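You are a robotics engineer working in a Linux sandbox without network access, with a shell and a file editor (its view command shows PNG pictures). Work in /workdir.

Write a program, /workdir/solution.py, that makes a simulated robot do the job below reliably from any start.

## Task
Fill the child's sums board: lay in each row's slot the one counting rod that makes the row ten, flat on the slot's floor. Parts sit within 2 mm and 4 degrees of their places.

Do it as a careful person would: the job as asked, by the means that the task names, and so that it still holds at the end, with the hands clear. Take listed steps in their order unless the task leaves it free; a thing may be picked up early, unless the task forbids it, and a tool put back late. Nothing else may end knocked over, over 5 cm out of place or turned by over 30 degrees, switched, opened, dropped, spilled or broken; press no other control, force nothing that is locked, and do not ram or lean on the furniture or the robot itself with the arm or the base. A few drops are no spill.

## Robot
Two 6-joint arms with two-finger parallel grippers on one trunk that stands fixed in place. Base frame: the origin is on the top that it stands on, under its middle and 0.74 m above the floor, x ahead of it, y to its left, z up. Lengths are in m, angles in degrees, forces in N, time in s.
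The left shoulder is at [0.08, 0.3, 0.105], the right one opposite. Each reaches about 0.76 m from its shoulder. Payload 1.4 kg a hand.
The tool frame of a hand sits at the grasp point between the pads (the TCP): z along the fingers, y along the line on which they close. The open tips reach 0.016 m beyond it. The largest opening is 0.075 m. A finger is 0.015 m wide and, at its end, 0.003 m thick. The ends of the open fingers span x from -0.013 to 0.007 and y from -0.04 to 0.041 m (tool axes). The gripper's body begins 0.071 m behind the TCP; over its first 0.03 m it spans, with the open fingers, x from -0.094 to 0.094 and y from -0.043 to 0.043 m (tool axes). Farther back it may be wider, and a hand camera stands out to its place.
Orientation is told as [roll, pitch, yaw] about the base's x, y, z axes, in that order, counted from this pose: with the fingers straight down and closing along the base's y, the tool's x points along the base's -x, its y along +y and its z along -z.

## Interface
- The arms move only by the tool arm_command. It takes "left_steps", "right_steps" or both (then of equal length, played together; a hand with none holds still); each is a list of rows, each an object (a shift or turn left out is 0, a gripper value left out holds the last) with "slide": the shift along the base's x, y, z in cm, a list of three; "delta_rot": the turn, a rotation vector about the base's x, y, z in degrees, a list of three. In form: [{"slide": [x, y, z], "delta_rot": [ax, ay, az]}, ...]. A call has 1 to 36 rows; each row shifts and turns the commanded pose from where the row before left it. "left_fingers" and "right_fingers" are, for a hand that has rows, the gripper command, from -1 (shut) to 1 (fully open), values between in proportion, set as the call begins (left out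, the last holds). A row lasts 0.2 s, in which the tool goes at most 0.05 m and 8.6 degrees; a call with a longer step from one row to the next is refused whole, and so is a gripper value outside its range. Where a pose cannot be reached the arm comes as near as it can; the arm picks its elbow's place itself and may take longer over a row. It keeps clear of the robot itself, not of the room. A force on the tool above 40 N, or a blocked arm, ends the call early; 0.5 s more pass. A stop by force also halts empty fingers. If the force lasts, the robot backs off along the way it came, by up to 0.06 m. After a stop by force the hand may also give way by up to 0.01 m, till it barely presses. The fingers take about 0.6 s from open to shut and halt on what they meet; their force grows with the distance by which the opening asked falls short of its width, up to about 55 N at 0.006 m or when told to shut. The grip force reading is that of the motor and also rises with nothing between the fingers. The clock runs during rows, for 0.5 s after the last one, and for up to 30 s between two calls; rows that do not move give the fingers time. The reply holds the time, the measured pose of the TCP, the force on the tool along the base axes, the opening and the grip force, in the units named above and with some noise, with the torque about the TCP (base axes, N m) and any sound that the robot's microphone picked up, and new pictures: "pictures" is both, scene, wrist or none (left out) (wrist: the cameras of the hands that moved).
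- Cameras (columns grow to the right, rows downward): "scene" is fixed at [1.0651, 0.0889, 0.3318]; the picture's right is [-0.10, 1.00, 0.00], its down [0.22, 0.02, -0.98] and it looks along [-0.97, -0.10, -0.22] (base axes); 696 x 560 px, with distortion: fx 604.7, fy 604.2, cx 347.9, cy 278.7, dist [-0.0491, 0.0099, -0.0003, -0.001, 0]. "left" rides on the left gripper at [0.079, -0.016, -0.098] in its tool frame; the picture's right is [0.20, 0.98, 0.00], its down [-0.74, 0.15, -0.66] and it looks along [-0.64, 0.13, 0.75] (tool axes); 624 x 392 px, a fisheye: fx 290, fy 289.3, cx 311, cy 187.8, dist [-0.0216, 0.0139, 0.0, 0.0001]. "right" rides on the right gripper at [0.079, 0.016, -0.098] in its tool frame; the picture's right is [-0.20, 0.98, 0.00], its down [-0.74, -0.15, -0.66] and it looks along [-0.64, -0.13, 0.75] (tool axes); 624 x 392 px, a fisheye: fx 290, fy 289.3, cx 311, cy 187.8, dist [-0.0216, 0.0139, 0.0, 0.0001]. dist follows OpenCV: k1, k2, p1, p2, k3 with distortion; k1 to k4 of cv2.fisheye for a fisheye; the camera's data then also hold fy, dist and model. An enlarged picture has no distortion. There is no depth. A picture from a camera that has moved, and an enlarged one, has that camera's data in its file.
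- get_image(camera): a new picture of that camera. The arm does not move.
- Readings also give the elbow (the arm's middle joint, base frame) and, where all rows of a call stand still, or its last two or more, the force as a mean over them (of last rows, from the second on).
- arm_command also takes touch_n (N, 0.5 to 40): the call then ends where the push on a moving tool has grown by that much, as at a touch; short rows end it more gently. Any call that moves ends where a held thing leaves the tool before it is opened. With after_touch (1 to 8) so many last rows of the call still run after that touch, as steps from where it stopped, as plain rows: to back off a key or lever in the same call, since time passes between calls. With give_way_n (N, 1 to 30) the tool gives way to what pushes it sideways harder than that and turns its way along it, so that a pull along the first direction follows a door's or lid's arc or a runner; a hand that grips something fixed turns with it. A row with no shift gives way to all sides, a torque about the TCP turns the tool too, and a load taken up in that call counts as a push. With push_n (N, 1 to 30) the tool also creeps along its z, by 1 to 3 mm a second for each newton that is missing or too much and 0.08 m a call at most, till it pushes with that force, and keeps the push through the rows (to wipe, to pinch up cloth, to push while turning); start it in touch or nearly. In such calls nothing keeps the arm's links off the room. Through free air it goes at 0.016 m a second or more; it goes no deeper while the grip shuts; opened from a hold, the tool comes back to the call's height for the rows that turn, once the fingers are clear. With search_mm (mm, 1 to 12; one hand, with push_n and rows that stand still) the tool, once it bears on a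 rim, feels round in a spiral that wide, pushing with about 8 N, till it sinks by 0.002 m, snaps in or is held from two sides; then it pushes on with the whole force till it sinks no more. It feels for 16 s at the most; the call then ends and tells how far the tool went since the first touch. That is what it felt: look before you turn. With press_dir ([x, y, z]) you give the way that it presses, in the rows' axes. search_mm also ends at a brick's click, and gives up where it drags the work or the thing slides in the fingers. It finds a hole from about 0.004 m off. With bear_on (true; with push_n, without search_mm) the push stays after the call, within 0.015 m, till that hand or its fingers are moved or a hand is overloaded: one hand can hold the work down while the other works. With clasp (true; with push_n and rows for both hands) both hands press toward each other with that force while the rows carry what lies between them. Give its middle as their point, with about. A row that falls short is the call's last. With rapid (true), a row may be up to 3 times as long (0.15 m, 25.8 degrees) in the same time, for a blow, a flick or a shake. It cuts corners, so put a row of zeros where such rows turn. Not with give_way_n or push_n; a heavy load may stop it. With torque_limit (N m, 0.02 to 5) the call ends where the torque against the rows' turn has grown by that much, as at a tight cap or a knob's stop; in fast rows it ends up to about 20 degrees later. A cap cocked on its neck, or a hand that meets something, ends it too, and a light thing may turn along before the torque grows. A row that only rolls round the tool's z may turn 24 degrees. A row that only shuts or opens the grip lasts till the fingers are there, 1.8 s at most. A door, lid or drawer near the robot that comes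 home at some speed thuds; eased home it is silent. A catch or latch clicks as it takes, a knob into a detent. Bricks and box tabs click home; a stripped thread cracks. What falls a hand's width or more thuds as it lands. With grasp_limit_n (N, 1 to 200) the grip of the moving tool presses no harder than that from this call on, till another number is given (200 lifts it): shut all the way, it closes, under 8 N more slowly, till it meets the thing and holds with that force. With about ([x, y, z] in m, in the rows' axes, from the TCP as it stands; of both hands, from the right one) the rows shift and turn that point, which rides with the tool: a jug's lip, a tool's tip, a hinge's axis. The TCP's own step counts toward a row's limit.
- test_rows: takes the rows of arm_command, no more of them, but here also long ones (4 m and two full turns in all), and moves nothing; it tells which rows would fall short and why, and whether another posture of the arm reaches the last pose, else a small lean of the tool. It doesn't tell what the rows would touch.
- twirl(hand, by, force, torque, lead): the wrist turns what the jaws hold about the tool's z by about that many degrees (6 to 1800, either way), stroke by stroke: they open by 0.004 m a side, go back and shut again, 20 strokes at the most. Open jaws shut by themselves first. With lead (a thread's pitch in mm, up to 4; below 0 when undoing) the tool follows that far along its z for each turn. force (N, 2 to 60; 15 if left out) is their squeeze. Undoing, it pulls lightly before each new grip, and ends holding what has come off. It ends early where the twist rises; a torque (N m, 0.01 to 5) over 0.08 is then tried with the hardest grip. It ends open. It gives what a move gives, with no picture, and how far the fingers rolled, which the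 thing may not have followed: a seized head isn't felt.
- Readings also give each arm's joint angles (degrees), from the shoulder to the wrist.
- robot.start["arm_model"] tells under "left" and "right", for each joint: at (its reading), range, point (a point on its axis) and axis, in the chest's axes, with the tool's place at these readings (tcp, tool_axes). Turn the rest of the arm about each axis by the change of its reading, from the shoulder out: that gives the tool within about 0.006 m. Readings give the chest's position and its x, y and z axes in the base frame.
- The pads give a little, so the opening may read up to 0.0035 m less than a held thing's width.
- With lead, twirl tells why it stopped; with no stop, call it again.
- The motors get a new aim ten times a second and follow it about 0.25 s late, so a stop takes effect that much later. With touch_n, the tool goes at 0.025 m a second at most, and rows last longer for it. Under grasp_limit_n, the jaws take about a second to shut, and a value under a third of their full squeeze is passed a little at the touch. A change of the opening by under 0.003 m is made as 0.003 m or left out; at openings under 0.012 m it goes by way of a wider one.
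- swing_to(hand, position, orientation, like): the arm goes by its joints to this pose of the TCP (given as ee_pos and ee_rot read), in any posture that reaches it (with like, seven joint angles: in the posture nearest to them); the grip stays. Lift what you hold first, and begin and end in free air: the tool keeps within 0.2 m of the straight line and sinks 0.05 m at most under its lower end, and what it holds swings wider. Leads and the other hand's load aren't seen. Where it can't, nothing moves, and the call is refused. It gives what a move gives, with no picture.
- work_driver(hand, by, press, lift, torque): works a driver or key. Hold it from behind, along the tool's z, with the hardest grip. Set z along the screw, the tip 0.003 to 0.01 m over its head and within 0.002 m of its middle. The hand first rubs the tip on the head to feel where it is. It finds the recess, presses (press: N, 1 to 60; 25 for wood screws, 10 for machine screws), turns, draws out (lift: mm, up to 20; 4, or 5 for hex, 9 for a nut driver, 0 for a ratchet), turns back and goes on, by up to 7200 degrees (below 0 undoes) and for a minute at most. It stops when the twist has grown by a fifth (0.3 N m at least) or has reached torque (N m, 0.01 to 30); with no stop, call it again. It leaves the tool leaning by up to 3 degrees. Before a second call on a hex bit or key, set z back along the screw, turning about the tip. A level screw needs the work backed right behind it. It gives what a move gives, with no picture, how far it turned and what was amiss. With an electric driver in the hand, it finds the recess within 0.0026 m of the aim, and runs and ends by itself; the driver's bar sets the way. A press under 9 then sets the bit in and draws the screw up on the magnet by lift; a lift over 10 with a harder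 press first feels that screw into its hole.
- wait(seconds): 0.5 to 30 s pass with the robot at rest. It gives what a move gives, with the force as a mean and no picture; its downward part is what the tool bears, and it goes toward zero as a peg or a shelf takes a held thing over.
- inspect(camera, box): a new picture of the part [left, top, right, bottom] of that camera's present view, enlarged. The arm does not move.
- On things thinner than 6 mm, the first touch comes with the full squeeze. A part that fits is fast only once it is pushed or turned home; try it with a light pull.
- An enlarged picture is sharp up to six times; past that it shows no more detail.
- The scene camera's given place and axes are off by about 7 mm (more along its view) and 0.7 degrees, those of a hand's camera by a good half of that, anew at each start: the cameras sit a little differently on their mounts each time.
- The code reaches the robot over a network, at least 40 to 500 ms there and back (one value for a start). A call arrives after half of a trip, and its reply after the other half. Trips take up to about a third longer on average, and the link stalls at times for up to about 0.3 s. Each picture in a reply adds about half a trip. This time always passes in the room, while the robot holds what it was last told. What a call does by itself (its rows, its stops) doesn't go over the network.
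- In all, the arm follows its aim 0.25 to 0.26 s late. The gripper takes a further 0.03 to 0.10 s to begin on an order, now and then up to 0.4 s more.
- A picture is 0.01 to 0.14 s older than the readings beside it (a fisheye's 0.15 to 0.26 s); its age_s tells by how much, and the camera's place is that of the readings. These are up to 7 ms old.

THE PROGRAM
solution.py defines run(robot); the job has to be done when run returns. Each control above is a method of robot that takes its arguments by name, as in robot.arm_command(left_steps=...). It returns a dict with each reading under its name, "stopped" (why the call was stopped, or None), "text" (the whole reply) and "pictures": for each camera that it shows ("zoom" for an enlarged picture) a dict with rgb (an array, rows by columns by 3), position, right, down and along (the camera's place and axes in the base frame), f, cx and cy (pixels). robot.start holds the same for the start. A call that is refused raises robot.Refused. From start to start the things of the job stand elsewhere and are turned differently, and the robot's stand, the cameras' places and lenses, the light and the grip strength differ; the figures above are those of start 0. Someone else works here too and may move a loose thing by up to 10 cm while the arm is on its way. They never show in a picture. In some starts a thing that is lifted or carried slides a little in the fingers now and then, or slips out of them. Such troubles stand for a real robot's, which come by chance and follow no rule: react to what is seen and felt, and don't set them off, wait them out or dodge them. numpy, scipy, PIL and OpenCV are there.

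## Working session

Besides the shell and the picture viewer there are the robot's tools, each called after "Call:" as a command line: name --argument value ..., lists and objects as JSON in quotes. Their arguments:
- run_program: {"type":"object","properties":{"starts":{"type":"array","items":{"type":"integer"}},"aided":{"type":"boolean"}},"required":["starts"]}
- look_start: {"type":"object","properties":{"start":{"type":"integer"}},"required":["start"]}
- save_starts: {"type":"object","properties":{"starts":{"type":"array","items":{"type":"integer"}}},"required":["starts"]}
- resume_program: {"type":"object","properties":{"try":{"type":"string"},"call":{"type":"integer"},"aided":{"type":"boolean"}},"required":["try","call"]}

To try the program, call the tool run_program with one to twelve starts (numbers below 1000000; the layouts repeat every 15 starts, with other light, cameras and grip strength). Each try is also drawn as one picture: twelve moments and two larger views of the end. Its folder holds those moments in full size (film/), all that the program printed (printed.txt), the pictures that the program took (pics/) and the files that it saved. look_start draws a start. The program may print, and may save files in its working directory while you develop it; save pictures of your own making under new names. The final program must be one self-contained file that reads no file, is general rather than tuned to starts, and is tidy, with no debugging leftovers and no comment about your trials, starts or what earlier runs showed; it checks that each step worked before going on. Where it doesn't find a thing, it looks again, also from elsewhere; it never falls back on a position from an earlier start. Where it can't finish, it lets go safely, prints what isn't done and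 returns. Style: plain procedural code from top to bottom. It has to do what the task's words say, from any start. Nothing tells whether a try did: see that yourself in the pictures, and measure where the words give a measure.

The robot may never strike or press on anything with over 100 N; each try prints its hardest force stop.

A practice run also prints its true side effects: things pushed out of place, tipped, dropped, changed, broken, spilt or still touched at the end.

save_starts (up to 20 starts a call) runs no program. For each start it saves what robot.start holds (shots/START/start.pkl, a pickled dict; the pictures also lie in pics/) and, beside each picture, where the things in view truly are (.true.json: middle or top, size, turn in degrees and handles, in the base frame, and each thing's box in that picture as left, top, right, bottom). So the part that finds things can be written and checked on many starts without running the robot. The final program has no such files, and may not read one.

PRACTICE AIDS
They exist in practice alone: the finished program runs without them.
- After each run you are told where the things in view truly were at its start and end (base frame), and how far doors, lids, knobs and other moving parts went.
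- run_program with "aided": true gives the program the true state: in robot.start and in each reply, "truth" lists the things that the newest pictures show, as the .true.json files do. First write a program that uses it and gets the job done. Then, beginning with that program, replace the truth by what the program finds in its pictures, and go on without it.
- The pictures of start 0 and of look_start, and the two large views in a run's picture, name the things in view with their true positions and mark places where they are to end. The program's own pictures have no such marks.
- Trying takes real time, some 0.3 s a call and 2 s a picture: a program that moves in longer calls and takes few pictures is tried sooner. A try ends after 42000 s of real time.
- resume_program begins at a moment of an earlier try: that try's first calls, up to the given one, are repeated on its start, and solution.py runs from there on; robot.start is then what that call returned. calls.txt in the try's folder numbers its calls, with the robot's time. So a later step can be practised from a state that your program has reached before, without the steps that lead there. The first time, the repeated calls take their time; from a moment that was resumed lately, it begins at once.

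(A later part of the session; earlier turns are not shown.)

```bash
cd /workdir && cat src/c2_board.py src/c3_rods.py
```

```text
# ---------------------------------------------------------------- seeing the board

def board_edges():
    """Edge points of the board. Their last figure is a slot's size, 0 for a square, -1 for the rim."""
    def frame(x0, x1, y0, y1, z, kind, spacing):
        sides = (((x0, y0), (x1, y0), (0, 1)), ((x0, y1), (x1, y1), (0, -1)),
                 ((x0, y0), (x0, y1), (1, 0)), ((x1, y0), (x1, y1), (-1, 0)))
        return [np.r_[point, kind] for a, b, inward in sides
                for point in edge_points(a + (z,), b + (z,), inward + (0,), spacing, 0.003)]

    edges = frame(-BOARD_HALF[0], BOARD_HALF[0], -BOARD_HALF[1], BOARD_HALF[1], BOARD_TOP, -1, 0.006)
    for size in NAMES:
        y, half = (5.5 - size) * ROW_PITCH, UNIT / 2 + SLOT_PLAY
        edges += frame(SLOT_END - size * UNIT - SLOT_PLAY, SLOT_END + SLOT_PLAY, y - half, y + half, BOARD_TOP, size, 0.004)
        for x in FIRST_SQUARE + np.arange(10 - size) * UNIT:
            edges += frame(x - SQUARE_HALF, x + SQUARE_HALF, y - SQUARE_HALF, y + SQUARE_HALF, SQUARE_TOP, 0, 0.005)
    return np.array(edges)


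BOARD_EDGES = board_edges()


def warmth(rgb):
    """How far a colour lies toward wood's (about 0.7) and from the squares' blue (about -0.5)."""
    return np.log((np.maximum(rgb[..., 0], 0) + 6) / (np.maximum(rgb[..., 2], 0) + 6))


def fit_board(view, board, rods, spans):
    """Fit the board, tilt and height included, to its edges. Returns its pose and covariance, the
    share of the visible edge points that agree with it, and a score; or None."""
    prior, eye = board, view.camera[:3, 3]
    places = apply(board, BOARD_EDGES[:, :3])
    sight = apply(inverse(board), eye) - BOARD_EDGES[:, :3]
    distance = np.linalg.norm(sight, axis=1)
    usable = (is_clear(view, project(view.lens, apply(inverse(view.camera), places))) & (sight[:, 2] > 0.22 * distance)
              & ~hidden_by([(rod, rod_half(k) + 0.002) for k, rod in rods.items()], eye, places)
              & ((BOARD_EDGES[:, 9] >= 0) | ((sight * BOARD_EDGES[:, 6:9]).sum(1) > 0)))
    # The narrow gaps between the squares of a row show only from near by.
    gap = 0.0034 * view.lens["f"] / distance * np.hypot(sight[:, 1], sight[:, 2]) / distance
    usable &= (BOARD_EDGES[:, 9] != 0) | (np.abs(BOARD_EDGES[:, 4]) < 0.5) | (gap > 2.5)
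    edges = BOARD_EDGES[usable]
    kind = edges[:, 9:10]

    def contrast(outside, inside):
        out, inn = warmth(outside), warmth(inside)
        darker = np.log((outside[..., 1] + 6) / (inside[..., 1] + 6))
        square = (out - inn) * (out > 0.1) * (inn < 0.1) * (inside[..., 2] > 0.9 * outside[..., 2])
        return np.where(kind == 0, square, np.where(kind > 0, 1.5 * darker * (out > 0.35) * (inn > 0.3),
                                                    1.2 * (inn - out) * (inn > 0.35) * (out < 0.35)))

    if len(edges) < 80:
        return None
    for span in spans:
        pixels, normals, score, visible = find_edges(view, board, edges, span, contrast)
        good = visible & (score > 0.3)
        if good.sum() < 60:
            return None
        board, miss, doubt = fit_pose(view, board, edges[good, :3], pixels[good], normals[good], prior,
                                      [5, 5, 5, 0.03, 0.03, 0.03], max(0.5, 500 * span))
    good[good] = np.abs(miss) < 0.8
    weight = np.where(np.abs(edges[:, 4]) > 0.5, 3.0, 1.0) * visible
    share = weight[good].sum() / weight.sum()
    return Record(pose=board, doubt=doubt, share=share, score=share ** 2 * weight[good].sum())


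def board_pattern(x, y, filled):
    """The board's warmth and its slots' darkness at places in its frame, and which of these places
    tell something: those on and just round the board that no rod in a slot covers."""
    size = np.clip(np.round(5.5 - y / ROW_PITCH), 1, 10)
    across = np.abs(y - (5.5 - size) * ROW_PITCH)
    in_row = (x < SLOT_END) & (x > SLOT_END - 10 * UNIT)
    slot = in_row & (across < UNIT / 2) & (x > SLOT_END - size * UNIT)
    square = in_row & ~slot & (across < SQUARE_HALF) & (np.abs(wrap(x - FIRST_SQUARE, UNIT)) < SQUARE_HALF)
    beyond = np.maximum(np.abs(x) - BOARD_HALF[0], np.abs(y) - BOARD_HALF[1])
    covered = np.isin(size, list(filled)) & (np.abs(x - SLOT_END + size * UNIT / 2) < size * UNIT / 2 + 0.008)
    pattern = np.dstack([0.7 * (beyond < 0) - 1.1 * square, 0.7 * slot]) * ~covered[..., None]
    return pattern.astype(np.float32), ((beyond < 0.012) & ~covered).astype(np.float32)


def board_candidates(view, around, reach, angles, filled):
    """A few poses near a given one at which the board's pattern matches the picture best."""
    step, half = 0.004, 0.224
    rgb, seen = top_view(view, raised(around, BOARD_TOP), (half + reach, half + reach), step)
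    warm = np.clip(warmth(rgb), -0.5, 0.7)
    bright = np.log(rgb[..., 1] + 6)
    dark = np.clip(ndimage.grey_closing(bright, size=(7, 7)) - bright, 0, 0.7) * (warm > 0.35)
    shown = (np.dstack([warm, dark]) * seen[..., None]).astype(np.float32)
    x, y = np.meshgrid(*[np.arange(-half, half + step / 2, step)] * 2)
    found = []
    for angle in angles:
        c, s = np.cos(np.radians(angle)), np.sin(np.radians(angle))
        pattern, telling = board_pattern(c * x + s * y, c * y - s * x, filled)
        pattern = cv2.GaussianBlur(pattern, (0, 0), 0.8)
        score = (2 * cv2.matchTemplate(shown, pattern, cv2.TM_CCORR)
                 - 0.7 * cv2.matchTemplate(seen.astype(np.float32), (pattern ** 2).sum(2), cv2.TM_CCORR)
                 - 0.3 * cv2.matchTemplate((shown ** 2).sum(2), telling, cv2.TM_CCORR))
        peaks = (score == ndimage.maximum_filter(score, 5)) & (score >= score.max() - 0.2 * abs(score.max()))
        found += [(score[i, j], j * step - reach, i * step - reach, angle) for i, j in np.argwhere(peaks)[:50]]
    chosen = []
    for _, x, y, angle in sorted(found, reverse=True):
        if len(chosen) < 6 and all(np.hypot(x - a, y - b) > 0.012 or abs(angle - c) > 8 for a, b, c in chosen):
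            chosen.append((x, y, angle))
    return [around @ flat_pose(*place) for place in chosen]


def see_board(job, view, expected, search, carried=()):
    """The fit of the board to this picture, or None. Without an expected pose it is sought all over
    the table, and with `search` also near that pose."""
    spans = (0.005, 0.003, 0.002, 0.001)
    if expected is None:
        guesses = board_candidates(view, flat_pose(0.28, 0, 0), 0.44, range(0, 360, 5), job.done)
    elif search:
        guesses = [expected @ flat_pose(x, y, 0) for x, y in product((0, -0.009, 0.009), repeat=2)]
        guesses += board_candidates(view, expected, 0.12, range(-32, 33, 4), job.done)
    else:
        guesses = [expected]
    fits = [fit_board(view, guess, {**known_rods(job, guess), **dict(carried)}, (0.007,) * search + spans)
            for guess in guesses]
    return max((fit for fit in fits if fit and fit.share > 0.62), key=lambda fit: fit.score, default=None)


# ---------------------------------------------------------------- calibrating on the board

ARM_SPREAD = [2, 2, 1.5, 2.5, 2, 2.5, 3, 4, 5, 0.5, 0.5, 0.003, 0.003, 0.002, 0.4, 0.4, 0.4]
BOARD_SPREAD = [0.1, 0.1, 30]
BOARD_SLIDE = [0.002, 0.002, 0.4]


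def calibrate(job, view, fit):
    """One step of an iterated Kalman filter over both arms' errors and the board's place.

    Returns False, and changes nothing, where the picture does not agree with what is known.
    """
    seen = inverse(view.camera) @ fit.pose
    first = 17 * job.arms.index(view.arm)
    before = job.state.copy()

    def miss():
        camera = true_tool(view.arm, view.q) @ true_mount(view.arm)
        return six_numbers(inverse(flat_pose(*job.state[34:])) @ camera @ seen)

    for _ in range(3):
        now, slopes = miss(), np.zeros((6, 37))
        for i in [*range(first, first + 17), 34, 35, 36]:
            job.state[i] += 1e-4
            slopes[:, i] = (miss() - now) / 1e-4
            job.state[i] -= 1e-4
        joints = slopes[:, first:first + 6]
        noise = fit.doubt + 0.1 ** 2 * joints @ joints.T + np.diag(np.square([0.1] * 3 + [0.0004] * 3))
        expected = slopes @ job.doubt @ slopes.T + noise
        surprise = slopes @ (job.state - before) - now
        gain = job.doubt @ slopes.T @ np.linalg.inv(expected)
        job.state[:] = before + gain @ surprise
    if surprise @ np.linalg.solve(expected, surprise) > 60:
        job.state[:] = before
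        return False
    job.doubt -= gain @ expected @ gain.T
    job.board = flat_pose(*job.state[34:])
    moved = true_tool(view.arm, view.q) @ true_mount(view.arm) @ inverse(view.camera)
    view.camera, fit.pose = moved @ view.camera, moved @ fit.pose
    return True


def forget_board(job, guess):
    """Start the board's place anew from a rough pose."""
    job.state[34:] = guess[0, 3], guess[1, 3], heading(guess[:3, 0])
    job.doubt[34:], job.doubt[:, 34:] = 0, 0
    job.doubt[34:, 34:] = np.diag(np.square(BOARD_SPREAD))
    job.board = flat_pose(*job.state[34:])


def make_job(robot):
    state = np.zeros(37)
    arms = [make_arm(robot, "left", state[:17]), make_arm(robot, "right", state[17:34])]
    for arm in arms:
        arm.errors[6:11] = 1.0, 0.0, 9.0, 0.0, -0.6
        fit_fingers(arm, robot.start["pictures"][arm.name])
        arm.open_view = make_view(robot.start["pictures"][arm.name], arm)
    return Record(robot=robot, arms=arms, state=state, doubt=np.diag(np.square(ARM_SPREAD * 2 + BOARD_SPREAD)),
                  board=None, rods={}, done=set(), lost={}, failed_grips=[], empty_places=[])


def board_in(job, view, needed, carried=()):
    """The board's pose as this picture shows it, or None. If it is needed and is not where it was,
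    it is sought near by."""
    for search in (False, True)[:1 + needed]:
        fit = see_board(job, view, job.board, search, carried)
        if fit and calibrate(job, view, fit):
            return fit.pose
    if needed and fit and fit.score > 250:
        forget_board(job, fit.pose)
        if calibrate(job, view, fit):
            return fit.pose
    return None


# ---------------------------------------------------------------- seeing the rods

def rod_half(size):
    return np.array([size, 1, 1]) * UNIT / 2


def tint_gap(rgb, tint):
    """How far colours lie from a tint. Shade makes a colour paler, so that counts for less."""
    away = chroma(rgb) - tint
    length = np.linalg.norm(tint)
    paler = np.clip(-(away @ tint) / length, 0, 0.3 * length)
    return np.linalg.norm(away + 0.7 * paler[..., None] * tint / length, axis=-1)


def tint_map(rgb):
    """For each colour the size of the rod that it suits best; over ten for wood and squares."""
    tints = np.array(list(TINTS.values()) + OTHER_TINTS)
    return np.argmin([tint_gap(rgb, tint) for tint in tints], axis=0) + 1


def rod_edges(size, rod, view):
    """Points on the edges that a rod shows. Their last figure is 1 on those that stand out most:
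    its outline, or the rim of its top if it is white. On the outline, a face that shows only a few
    pixels wide counts as one edge along its middle."""
    half, axes, edges = rod_half(size) - 0.0001, np.eye(3), []
    eye = apply(inverse(rod), view.camera[:3, 3])

    def width(face):
        sight = eye - np.clip(eye, -half, half) * (1 - np.abs(face)) - face * half
        return sight @ face * UNIT * view.lens["f"] / (np.linalg.norm(sight) + UNIT / 2) ** 2

    for along, i, j in product(range(3), (-1, 1), (-1, 1)):
        other, face = sorted((i * axes[(along + 1) % 3], j * axes[(along + 2) % 3]), key=width)
        corner, plain = (face + other) * half, width(other) < 4
        if size == WHITE:
            plain = max(face @ rod[2, :3], other @ rod[2, :3]) > 0.7
        elif 0 < width(other) < 4:
            corner = corner - face * UNIT / 2
        if width(face) >= 4:
            spacing = 0.0025 if along == 0 and size > 2 else 0.0012
            ends = corner - half * axes[along], corner + half * axes[along]
            edges += [np.r_[point, plain] for point in edge_points(*ends, -other, spacing, 0.002)]
    return np.array(edges)


def in_sight(view, places, boxes):
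    pixels = project(view.lens, apply(inverse(view.camera), places))
    return is_clear(view, pixels) & ~hidden_by(boxes, view.camera[:3, 3], places)


def fit_rod(view, size, guess, spread, boxes=(), spans=(0.004, 0.0025, 0.0012), held=None):
    """Fit a rod to its edges. Returns its pose, the share of the visible edge points that agree,
    the number of its ends that were seen, and a score; or None where the picture denies it.
    A rod between the fingers is drawn toward the pose `held`, and its sides count for little."""
    rod, tint = guess, np.array(TINTS[size])

    def contrast(outside, inside):
        gap = tint_gap(inside, tint)
        step = np.log((inside.sum(-1) + 18) / (outside.sum(-1) + 18))
        step = np.maximum(step, -0.5 * step).clip(0, 0.6)
        return (edges[:, 9:10] * (tint_gap(outside, tint) - gap) + step) * np.exp(-(gap / 0.35) ** 4)

    for span in spans:
        edges = rod_edges(size, rod, view)
        edges = edges[in_sight(view, apply(rod, edges[:, :3]), boxes) & ((edges[:, 9] > 0) | (span < 0.002))]
        if len(edges) < 14:
            return None
        pixels, normals, score, visible = find_edges(view, rod, edges, span, contrast)
        good = visible & (score > 0.09)
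        if good.sum() < 14:
            return None
        across = (np.abs(edges[:, 3]) < 0.5) & (np.abs(edges[:, 3:6] @ rod[2, :3]) < 0.7)
        normals[~across] *= 1 if held is None else 0.3
        rod, miss, _ = fit_pose(view, rod, edges[good, :3], pixels[good], normals[good],
                                guess if held is None else held, spread, max(1.0, 600 * span))
    good[good] = np.abs(miss) < np.where(np.abs(edges[good, 3]) < 0.5, 2.0, 1.3)
    weight = visible * np.where(edges[:, 9] > 0, 1.0, 0.4)
    ends = [across & visible & (side * edges[:, 0] > 0) for side in (-1, 1)]
    end_shares = [good[end].sum() / min(end.sum(), 12) for end in ends if end.sum() >= 5]
    share = weight[good].sum() / weight.sum()
    if share < 0.55 or (min if held is None else max)(end_shares, default=0) < 0.5:
        return None
    return Record(pose=rod, share=share, ends=sum(part >= 0.5 for part in end_shares),
                  score=share ** 3 * weight[good].sum(), end_score=(weight * score)[good & across].sum())


def has_colour(view, size, fit, boxes):
    """Whether enough of a fitted rod's top shows its colour. Shade and sheen may spoil most of it,
    so less is asked where the edges leave no doubt."""
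    up = np.argmax(np.abs(fit.pose[2, :3]))
    points = np.array(list(product(np.linspace(-0.9, 0.9, 3 * size + 3), (-0.65, 0.65), (-0.65, 0.65))))
    points[:, up] = np.sign(fit.pose[2, up])
    places = apply(fit.pose, points * rod_half(size))
    pixels = project(view.lens, apply(inverse(view.camera), places[in_sight(view, places, boxes)]))
    needed = 0.2 if fit.share > 0.85 and fit.ends == 2 else 0.5
    return len(pixels) > 3 and np.mean(tint_map(sample(view.rgb, pixels[None])) == size) >= needed


def rod_guesses(view, size, around, reach, floor):
    """Rough poses of patches of the rod's colour that lie within reach of a place, on a level floor.

    Seen on the planes of its top and of its foot, a rod's outline overlaps in its footprint.
    """
    step, mask = 0.002, True
    for height in (UNIT,) if size == WHITE else (UNIT, 0.002):
        rgb, seen = top_view(view, flat_pose(*around, 0, floor + height), (reach, reach), step)
        mask = mask & seen & (tint_gap(rgb, np.array(TINTS[size])) < (0.12 if size > 8 else 0.3))
        mask[mask] = tint_map(rgb[mask]) == size
    if size == WHITE:
        whiteness = ndimage.gaussian_filter(np.log(rgb[..., 1] + 6) / 0.3 + warmth(rgb) / 0.06, 0.8)
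        grey = table = mask
        for _ in range(3):
            level = cv2.blur(whiteness * table, (35, 35)) / (cv2.blur(table.astype(np.float32), (35, 35)) + 1e-3)
            mask, table = grey & (whiteness > level + 1.0), grey & (np.abs(whiteness - level + 0.4) < 1.2)
    mask = ndimage.binary_opening(ndimage.binary_closing(mask, np.ones((6, 6))), iterations=2)
    labels, count = ndimage.label(mask)
    guesses, length = [], size * UNIT
    for label in np.argsort(-np.bincount(labels.ravel())[1:])[:6] + 1:
        cells = np.argwhere(labels == label)[:, ::-1].astype(np.float32)
        middle, sides, angle = cv2.minAreaRect(cells)
        long, short = (max(sides) + 1) * step, (min(sides) + 1) * step
        if not (0.3 * length < long < length + 0.03 and 0.008 < short < 0.036):
            continue
        guess = flat_pose(*(np.array(middle) * step - reach + around), angle + 90 * (sides[1] > sides[0]), floor + UNIT / 2)
        spare = abs(length - long) / 2
        guesses += [guess @ pose(shift=(x, 0, 0)) for x in ((0,) if spare < 0.003 else (0, -spare, spare))]
        guesses += [guess @ pose((0, 0, turn)) for turn in (30, 60) if size == 1]
    return guesses


def turned_like(rod, like, size):
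    """Of the poses in which a rod looks the same, the one that is turned most like another."""
    turns = [m for m in Rotation.create_group("O").as_matrix() if size == 1 or abs(m[0, 0]) > 0.5]
    return rod @ pose(max(turns, key=lambda m: np.trace(like[:3, :3].T @ rod[:3, :3] @ m)))


def slot_pose(board, size):
    """Where the rod of this size belongs."""
    return board @ pose(shift=(SLOT_END - size * UNIT / 2, (5.5 - size) * ROW_PITCH, SLOT_FLOOR + UNIT / 2))


def known_rods(job, board):
    """The poses of the rods that lie loose or in their slots."""
    return {**job.rods, **{size: slot_pose(board, size) for size in job.done}}


def known_boxes(job, but=None, board=None):
    """The board and the rods, each as a pose and half sizes."""
    board = job.board if board is None else board
    rods = [(rod, rod_half(size)) for size, rod in known_rods(job, board).items() if size != but]
    return [(board, np.r_[BOARD_HALF, BOARD_TOP])] + rods


def rod_axis(size):
    return np.outer(np.linspace(-1, 1, size), ((size - 1) * UNIT / 2, 0, 0))


def gap_beside(boxes, size, rod):
    """How far a rod's axis stays from these boxes, as seen from above."""
    return min(box_distance(box, half, apply(rod, rod_axis(size)) * (1, 1, 0) + (0, 0, box[2, 3])).min()
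               for box, half in boxes)


def see_loose_rod(job, view, size, may_lean=True):
    """The best fit of a rod within this picture, or None. It lies flat on the table, unless it has
    come down on the board or on another rod."""
    boxes, expected = known_boxes(job, size), [job.rods[size]] if size in job.rods else []

    def guesses_on(floor):
        places = [(guess, apply(inverse(job.board), guess[:3, 3]))
                  for guess in rod_guesses(view, size, view.camera[:2, 3], 0.33, floor)]
        return [guess for guess, (x, y, _) in places if abs(x) < WORK_HALF_WIDTH + 0.08 and WORK_FRONT < y < 0.36]

    low = guesses_on(0)
    flat = low + [flat_pose(*rod[:2, 3], heading(rod[:3, 0]), UNIT / 2) for rod in expected]
    fits = [fit_rod(view, size, guess, [0.5, 0.5, 15, 0.02, 0.02, 0.002], boxes)
            for guess in flat if gap_beside(boxes, size, guess) > 0]
    fits = [fit for fit in fits if fit and has_colour(view, size, fit, boxes)]
    best = max(fits, key=lambda fit: fit.score, default=None)
    if not may_lean or (best and best.share > 0.85 and best.ends == 2):
        return best
    tilt = min(20, 60 / size)
    fits = [fit_rod(view, size, guess @ pose(turn), [15, tilt, 15, 0.02, 0.02, 0.008], boxes, (0.005, 0.004, 0.0025, 0.0015, 0.0012))
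            for guess in expected + low + guesses_on(0.013) + guesses_on(0.026) if gap_beside(boxes, size, guess) < UNIT
            for turn in ((0, 0, 0), (0, -tilt, 0), (0, tilt, 0), (-30, 0, 0), (30, 0, 0))]
    fits = [fit for fit in fits if fit and fit.share > 0.72 and (best is None or fit.score > 1.15 * best.score)
            and has_colour(view, size, fit, boxes)]
    best = max(fits, key=lambda fit: fit.score, default=best)
    if best:
        best.pose = turned_like(best.pose, flat_pose(0, 0, heading(best.pose[:3, 0])), size)
    return best


def is_seated(job, view, board, size):
    """Whether the picture shows the rod's top just where it is when the rod lies on its slot's floor.
    Each end of the top and each half of its sides must be found there, as far as they can be seen."""
    rod, (x, y, z) = slot_pose(board, size), rod_half(size)
    lines = [((side * x, -y, z), (side * x, y, z), (-side, 0, 0)) for side in (-1, 1)]
    lines += [((end * NUMERAL_HALF, side * y, z), (end * x, side * y, z), (0, -side, 0))
              for side, end in product((-1, 1), repeat=2)]

    def contrast(outside, inside):
        own = np.log(inside[:, -1:] + 12)
        return np.linalg.norm(np.log(outside + 12) - own, axis=-1).clip(0, 0.3) - np.linalg.norm(
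            np.log(inside + 12) - own, axis=-1)

    shares = []
    for line in lines:
        edges = np.array(edge_points(*line, 0.0005 if size == 1 else 0.0012, 0.001))
        places = apply(rod, edges[:, :3])
        pixels, normals, score, visible = find_edges(view, rod, edges, 0.0022, contrast)
        visible &= in_sight(view, places, known_boxes(job, size, board))
        local = apply(inverse(view.camera), places)
        miss = np.abs(((project(view.lens, local) - pixels) * normals).sum(1))
        agree = (score > 0.05) & (miss < 0.7 + 0.001 * view.lens["f"] / np.linalg.norm(local, axis=1))
        shares.append(agree[visible].mean() if visible.sum() >= 4 else np.nan)
    return bool(np.isnan(shares).sum() <= 2 and np.isfinite(shares[:2]).any() and np.nanmin(shares) >= 0.5)
```

```bash
cd /workdir && cat src/d1_room.py src/d2_plan.py src/e_find.py
```

```text
# ---------------------------------------------------------------- keeping clear

def robot_room(job, arm, q, balls=HAND_BALLS):
    """The least gap between balls that ride on the tool and the robot's pole, bases and upper arms."""
    tool, _, joints = chain(arm, q)
    points = np.r_[apply(tool, balls[:, :3]), apply(true_tool(arm, q), balls[:, :3])]
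    gaps = [segment_distance((0, 0, 0), (0, 0, 0.041), points) - 0.049, np.hypot(points[:, 0], points[:, 1]) - 0.019]
    for other in job.arms:
        shoulder, elbow = (joints if other is arm else other.parked_joints)[1:3]
        gaps += [box_distance(flat_pose(*other.base, 0), BASE_HALF, points),
                 np.linalg.norm(points - shoulder, axis=1) - 0.046, segment_distance(shoulder, elbow, points) - 0.033]
    return (np.min(gaps, axis=0) - np.tile(balls[:, 3], 2)).min()


def outreach(job, tool, balls=HAND_BALLS):
    """How far the hand stands out sideways beyond the job's own part of the table."""
    return (np.abs(apply(inverse(job.board) @ tool, balls[:, :3])[:, 0]) + balls[:, 3]).max() - WORK_HALF_WIDTH


def with_load(size, held):
    return np.r_[HAND_BALLS, np.c_[apply(held, rod_axis(size)), np.full(size, 0.011)]]


def free_room(job, arm, q, balls, boxes):
    """The least gap to anything on a way through the air."""
    tool = true_tool(arm, q)
    points = apply(tool, balls[:, :3])
    gaps = np.min([points[:, 2] - UNIT] + [box_distance(box, half, points) for box, half in boxes], axis=0)
    front = apply(inverse(job.board), tool[:3, 3])[1] - WORK_FRONT - 0.03 if len(balls) > len(HAND_BALLS) else np.inf
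    return min((gaps - balls[:, 3]).min(), robot_room(job, arm, q, balls), 0.05 - outreach(job, tool, balls), front)


def leaned(arm, tool, angle):
    """The pose tipped about the fingertips so that the wrist comes nearer to the arm's base."""
    tips = apply(tool, (0, 0, TIP_REACH))
    out = (tips[:2] - arm.base) / np.linalg.norm(tips[:2] - arm.base)
    return turned_about((angle * out[1], -angle * out[0], 0), tips) @ tool


def within_reach(arm, tool, most_lean=30, q=None, margin=5):
    """Joint angles for the pose, leaned by no more than it takes; or None."""
    for angle in range(0, most_lean + 1, 3):
        found = solve(arm, leaned(arm, tool, angle), q)
        if found is not None and joint_margin(arm, found) >= margin:
            return found
        if found is not None and found[3] < arm.limits[3, 1] - margin:
            break
    return None


def detours(arm, start, end):
    """Lists of joint angles to pass through between two postures, the plainest first."""
    def lifted(q, height):
        return within_reach(arm, raised(true_tool(arm, q), height), q=q)

    middle = (start + end) / 2
    yield []
    for height in (0.03, 0.07, 0.11):
        yield [lifted(middle, height)]
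        yield [lifted(start, height), lifted(end, height)]
    for open_posture in ((5, 110, 65), (25, 85, 70), (0, 100, 80), (45, 55, 75)):
        first, between, last = (np.r_[q[0], open_posture, 90, q[5]] for q in (start, middle, end))
        yield from ([between], [first], [last], [first, last])


def route(job, arm, start, end, balls=HAND_BALLS, but=None):
    """The joint angles to pass through for a clear way from start to end, and how much less room
    than wanted it leaves at its tightest."""
    boxes = known_boxes(job, but)
    wanted = min(0.018, *(free_room(job, arm, q, balls, boxes) for q in (start, end))) - 0.003
    found = []
    for detour in detours(arm, start, end):
        if any(q is None for q in detour):
            continue
        stations = [start] + detour + [end]
        room = min(free_room(job, arm, q, balls, boxes) for a, b in zip(stations, stations[1:])
                   for q in np.linspace(a, b, 3 + int(np.abs(b - a).max() / 6))[1:])
        found.append((stations[1:], wanted - room))
        if room >= wanted:
            break
    return min(found, key=lambda option: option[1])


def can_do(arm, stations):
    """Ask the robot whether the arm gets through these joint angles in turn."""
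    legs = list(zip([arm.q] + stations, stations))
    step = max(12, sum(np.abs(b - a).max() for a, b in legs) / (35 - len(legs)))
    path = [q for a, b in legs for q in np.linspace(a, b, 2 + int(np.abs(b - a).max() / step))[1:]]
    try:
        reply = arm.robot.test_rows(**{arm.name + "_steps": rows_along(arm, [chain(arm, q)[0] for q in path])})
    except arm.robot.Refused:
        return False
    return "short" not in reply["text"]


def travel(job, arm, q, balls=HAND_BALLS, opening=None, picture=False):
    """Go by a clear way to these joint angles."""
    return swing(arm, [q] if job.board is None else route(job, arm, arm.q, q, balls)[0], opening, picture)


def park(job, but=None):
    for arm in job.arms:
        if arm is not but and np.abs(arm.q - PARK).max() > 3:
            travel(job, arm, PARK)


# ---------------------------------------------------------------- choosing a grip

def grip_pose(size, pitch, reach, roll=0):
    """The tool in a rod's frame, with the camera toward +x and the fingertips `reach` from that end."""
    tips = (size * UNIT / 2 - reach, 0, 0.006 * np.abs(np.sin(np.radians([pitch, roll]))).sum() - 0.001)
    return (pose((roll, 0, 0), tips) @ pose(FINGERS_DOWN) @ pose((0, pitch, 0))
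            @ pose(shift=(0.002, 0, -TIP_REACH)))


def tipped_pose(board, size, way, shift, roll=1, pitch=1):
    """The rod over its slot, tipped by shares of the full angles so that one corner at the camera's
    end is lowest. `shift` places that corner as in INSERTION."""
    corner = rod_half(size) * (1, way.side, -1)
    place = (np.array(shift) / 1000 + (SLOT_PLAY, SLOT_PLAY, BOARD_TOP - SLOT_FLOOR)) * (1, way.side, 1)
    turn = (-way.side * roll * 15, pitch * (2 + 12 / size), 0)
    return slot_pose(board, size) @ pose((0, 0, way.turn)) @ pose(shift=place) @ turned_about(turn, corner)


def insertion_stations(board, size, way, held, effort=1.0):
    """For each station of INSERTION the tool's pose, the force and its point on the tool."""
    axes = tipped_pose(board, size, way, (0, 0, 0), 0, 0)[:3, :3] * (1, way.side, 1) * effort
    return [(tipped_pose(board, size, way, shift, roll, pitch) @ inverse(held), axes @ force,
             apply(held, rod_half(size) * (along, 0, -1))) for shift, roll, pitch, force, along in INSERTION]


def finger_room(boxes, tool, opening):
    """The least gap between the opened fingers and these boxes."""
    outline = [(x, side * (opening / 2 + y), z) for side in (-1, 1)
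               for x, y, z in ((0.006, 0.003, 0.016), (-0.008, 0.003, 0.016), (0, 0, 0.016), (0.006, 0.0045, 0.006),
                               (-0.005, 0.0045, 0.006), (-0.015, 0.0045, 0.006), (-0.023, 0.006, -0.004))]
    return min(box_distance(box, half, apply(tool, outline)).min() for box, half in boxes)


def strain(job, arm, tool):
    """How awkward a pose is for an arm; infinite where it is out of reach."""
    q = within_reach(arm, tool, 0) if np.linalg.norm(tool[:2, 3] - arm.base) < 0.68 else None
    room = -1 if q is None else robot_room(job, arm, q)
    if room < -0.01:
        return np.inf
    return (max(0, 0.03 - room) * 200 + max(0, 0.008 - room) * 600 + max(0, 14 - joint_margin(arm, q)) * 0.3
            + max(0, outreach(job, tool)) * 150)


def laying_ways(job, size):
    """The ways in which an arm can lay the rod in its slot, the best first."""
    ways = []
    for arm, pitch, turn in product(job.arms, PITCHES, (0, 180)):
        grip = grip_pose(size, pitch, min(size * UNIT / 2, MAX_REACH))
        level = strain(job, arm, raised(slot_pose(job.board, size), 0.005) @ pose((0, 0, turn)) @ grip)
        for side in (-1, 1) if np.isfinite(level) else ():
            way = Record(arm=arm, pitch=pitch, turn=turn, side=side, grip=grip)
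            way.cost = 0.7 * level + 0.5 * strain(job, arm, tipped_pose(job.board, size, way, (0, 0, 15)) @ grip)
            ways.append(way)
    return sorted((way for way in ways if np.isfinite(way.cost)), key=lambda way: way.cost)


def grip_choices(job, size, ways):
    """All ways to take a rod, the best first. Those with no `way` into the slot only serve to shift
    the rod to a handier place."""
    rod, boxes, length = job.rods[size], known_boxes(job, size), size * UNIT
    middle = min(length / 2, MAX_REACH)
    reaches = [middle] + [r for r in (0.04, 0.025, 0.012, 0.09, length - 0.03, length - 0.012)
                          if abs(r - middle) > 0.006 and 0.005 < r < length - 0.005]
    choices = []
    for arm, turn, pitch, reach, roll in product(job.arms, range(0, 360, 90 if size == 1 else 180), PITCHES, reaches, ROLLS):
        plain = abs(pitch) * 0.12 + abs(roll) * 0.2 + (roll / 8) ** 2 + abs(middle - reach) * 80
        if choices and plain > min(choice.cost for choice in choices) + 8:
            continue
        taking = pose((0, 0, turn)) @ grip_pose(size, pitch, reach, roll)
        cost = plain + strain(job, arm, rod @ taking)
        if not np.isfinite(cost):
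            continue
        room = finger_room(boxes, rod @ taking, PICK_OPENING)
        opening = np.clip(PICK_OPENING + 2 * (room - 0.004), TIGHT_OPENING, PICK_OPENING)
        cost += max(0, 0.006 - room) * 1000 + max(0, 0.001 - finger_room(boxes, rod @ taking, opening)) * 6000
        cost += sum(3 + 5 * (other == pitch) for *same, other in job.failed_grips if same == [size, arm.name, turn])
        grip = dict(arm=arm, turn=turn, pitch=pitch, reach=reach, roll=roll, opening=opening, taking=taking)
        choices.append(Record(**grip, way=None, cost=cost + 22))
        for way in ways if 0.15 * length < reach < middle + 0.001 else ():
            if way.arm is arm and way.pitch == pitch:
                turned = abs(wrap(heading(rod[:3, 0]) + turn - heading(job.board[:3, 0]) - way.turn)) > 45
                choices.append(Record(**grip, way=way, cost=cost + way.cost + 3 * turned))
    return sorted(choices, key=lambda choice: choice.cost)


def free_spots(job, size):
    """Places on the table where the rod would lie well clear of everything, the handiest first."""
    boxes = known_boxes(job, size) + [(flat_pose(*arm.base, 0), BASE_HALF + 0.02) for arm in job.arms]
    boxes.append((np.eye(4), np.full(3, 0.08)))
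    spots = []
    for x, y, yaw in product(np.arange(-0.33, 0.34, 0.03), np.arange(-0.13, 0.24, 0.03), (0, 90, 45, 135)):
        spot = job.board @ flat_pose(x, y, yaw, UNIT / 2)
        ends = apply(flat_pose(x, y, yaw), rod_axis(size))
        if np.abs(ends[:, 0]).max() < WORK_HALF_WIDTH - 0.03 and ends[:, 1].min() > WORK_FRONT + 0.05:
            gap = gap_beside(boxes, size, spot)
            nearest = min(np.linalg.norm(spot[:2, 3] - arm.base) for arm in job.arms)
            spots += [(abs(nearest - 0.3) - min(gap, 0.05) + 0.02 * (yaw != 0), len(spots), spot)] * int(gap > 0.028)
    return [spot for _, _, spot in sorted(spots)]


def choose_spot(job, size, arm, grip, spots, ways):
    """The pose at which to set down a rod that is held with this grip, so that it can be taken
    anew for its slot; or None."""
    found = []
    for spot, turn in product(spots, (0, 180)):
        cost = strain(job, arm, spot @ pose((0, 0, turn)) @ grip)
        if np.isfinite(cost):
            cost += min((way.cost - ways[0].cost + strain(job, way.arm, spot @ pose((0, 0, other)) @ way.grip)
                         for way, other in product(ways[:8], (0, 180))), default=0)
            found.append((cost, len(found), spot @ pose((0, 0, turn))))
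            if cost < 3 or len(found) > 60:
                break
    return min(found)[2] if found and np.isfinite(min(found)[0]) else None


def rehearsal(job, size, choice):
    """The joint angles of the whole move with this grip, or None where a part of it can't be done."""
    arm, grip = choice.arm, grip_pose(size, choice.pitch, choice.reach)
    taking = job.rods[size] @ choice.taking
    choice.hover, down = within_reach(arm, raised(taking, HOVER)), within_reach(arm, raised(taking, -0.003), 0)
    if choice.way:
        over = within_reach(arm, tipped_pose(job.board, size, choice.way, (*AIM[:2], 30)) @ grip)
        stations = insertion_stations(job.board, size, choice.way, inverse(grip))
    else:
        over = within_reach(arm, raised(choice.spot @ grip, HOVER))
        stations = [(raised(choice.spot @ grip, -0.004), np.zeros(3), np.zeros(3))]
    laying = [within_reach(arm, target, 0, over, 3) for target, _, _ in stations]
    if any(q is None for q in [choice.hover, down, over] + laying):
        return None
    carrying, tight = route(job, arm, choice.hover, over, with_load(size, inverse(grip)), size)
    if tight > 0.01:
        return None
    return (route(job, arm, arm.q, choice.hover)[0] + [down, choice.hover] + carrying
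            + [q + winding(arm, q, force, point) for q, (_, force, point) in zip(laying, stations)])


def choose_grip(job, size):
    """The best grip whose moves the robot says it can make, with the other arm out of the way."""
    ways, spots = laying_ways(job, size), None
    for choice in grip_choices(job, size, ways)[:150] if ways else ():
        arm = choice.arm
        if choice.way is None:
            spots = free_spots(job, size) if spots is None else spots
            choice.spot = choose_spot(job, size, arm, grip_pose(size, choice.pitch, choice.reach), spots, ways)
        stations = rehearsal(job, size, choice) if choice.way or choice.spot is not None else None
        if stations:
            park(job, but=arm)
            if arm.opening > PICK_OPENING + 0.003:
                set_fingers(arm, PICK_OPENING)
            if can_do(arm, stations):
                return choice
    return None


# ---------------------------------------------------------------- looking round

def view_from(arm, reply):
    """The hand camera's view after a move, which is fetched anew where the move brought none."""
    if arm.name not in reply["pictures"]:
        reply = arm.robot.get_image(camera=arm.name)
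    if len(arm.finger_fits) < 5 and arm.opening > FULL_OPENING - 0.001:
        fit_fingers(arm, reply["pictures"][arm.name])
    return make_view(reply["pictures"][arm.name], arm)


def look_from(job, arm, q):
    park(job, but=arm)
    return view_from(arm, travel(job, arm, q, opening=FULL_OPENING, picture=True))


def find_board(job):
    """Look over the table with both hands and calibrate them on the board. Returns the views."""
    views, sightings = [], []
    for turns, stretch, least_score in (((0, 30, 60), 0, 500), ((45, 15, -15), 25, 250)):
        for arm, turn in product(job.arms, turns):
            views.append(look_from(job, arm, LOOK + (turn, stretch, -stretch, 0, 0, 0)))
            sightings.append((views[-1], see_board(job, views[-1], None, True)))
        sightings = sorted((s for s in sightings if s[1]), key=lambda s: -s[1].score)
        if sightings and sightings[0][1].score > least_score:
            forget_board(job, sightings[0][1].pose)
            for view, fit in sightings:
                calibrate(job, view, fit)
            break
    for view in views:
        view.camera = true_tool(view.arm, view.q) @ true_mount(view.arm)
    return views


def sees(view, places):
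    """Which places a view shows near enough to tell a rod."""
    local = apply(inverse(view.camera), places)
    pixels = project(view.lens, local)
    inside = [is_clear(view, pixels + step) for step in ((-15, -15), (15, -15), (0, 15))]
    return np.all(inside, axis=0) & (np.linalg.norm(local, axis=1) < 0.38)


def lookouts(job):
    """Postures for searching the table that keep the hand within the job's own part of it."""
    found = []
    for arm, turn, (stretch, roll) in product(job.arms, range(-75, 76, 15), ((0, 0), (25, 0), (0, -80), (0, 80))):
        q = LOOK + (turn, stretch, -stretch, 0, 0, roll)
        limit = max(0, outreach(job, true_tool(arm, LOOK)) + 0.005)
        on_the_way = [outreach(job, true_tool(arm, q * (1, 1, 1, 1, 1, share))) for share in (0.5, 1)]
        if max(on_the_way) < limit and robot_room(job, arm, q) > 0.01:
            found.append((arm, q))
    return found


def find_rods(job, sizes, views=(), near=None):
    """Search the table until these rods are found, first where nothing has been looked at yet.
    A rod that has been lost `near` a pose may also lie on the board or on another rod."""
    cells = apply(job.board, list(product(np.arange(-0.42, 0.43, 0.03), np.arange(-0.18, 0.25, 0.03), [UNIT / 2])))
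    middle, spread = (job.board, 0.4) if near is None else (near, 0.14)
    interest = np.exp(-(np.linalg.norm(cells - middle[:3, 3], axis=1) / spread) ** 2)
    options, ranks = lookouts(job), dict.fromkeys(sizes, (False, 0))

    def gain(option):
        arm, q = option
        view = Record(**{**vars(arm.open_view), "camera": true_tool(arm, q) @ arm.mount})
        return interest[sees(view, cells)].sum() / (1 + np.abs(q - arm.q).max() / 400)

    for _ in range(14):
        for view, size in product(views, sizes):
            fit = see_loose_rod(job, view, size, near is not None)
            if fit:
                was_empty = any(k == size and not far_apart(place, fit.pose, 180) for k, place in job.empty_places)
                rank = (fit.share > 0.65 and not was_empty, fit.score * (0.3 if was_empty else 1))
                if rank > ranks[size]:
                    job.rods[size], ranks[size] = fit.pose, rank
        if all(sure for sure, _ in ranks.values()) or not options:
            return
        for view in views:
            interest[sees(view, cells)] *= 0.1
        arm, q = options.pop(int(np.argmax([gain(option) for option in options])))
        views = [look_from(job, arm, q)]
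        board_in(job, views[0], False)


def side_looks(job, size):
    """Arms and postures that show a slot from across the rows, the handiest first."""
    found = []
    for arm, yaw in product(job.arms, (90, 65, 115, -90, -65, -115)):
        tool = slot_pose(job.board, size) @ flat_pose(0, 0, yaw, 0.07) @ pose(FINGERS_DOWN)
        q = within_reach(arm, tool)
        if q is not None and robot_room(job, arm, q) > 0.015:
            lean = np.linalg.norm(turn_of(inverse(tool) @ true_tool(arm, q)))
            found.append((lean + abs(wrap(yaw - 90, 180)) / 3 + np.abs(q - arm.q).max() / 20, len(found), arm, q))
    return [(arm, q) for _, _, arm, q in sorted(found)]


def inspect_slots(job, sizes):
    """Look at these rods from across the rows, where a raised end shows best. Those that are not
    seen on their slots' floors count as loose again."""
    unsure = set(sizes)
    for attempt, size in product(range(3), NAMES):
        for arm, q in side_looks(job, size)[attempt:attempt + 1] if size in unsure else ():
            view = look_from(job, arm, q)
            board = board_in(job, view, True)
            for other in sorted(unsure) if board is not None else ():
                _, across, up = apply(inverse(slot_pose(board, other)), view.camera[:3, 3])
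                if 0.3 < abs(across) / up < 1.5 and is_seated(job, view, board, other):
                    unsure.remove(other)
    for size in unsure:
        job.done.remove(size)
        job.rods[size] = slot_pose(job.board, size)
```

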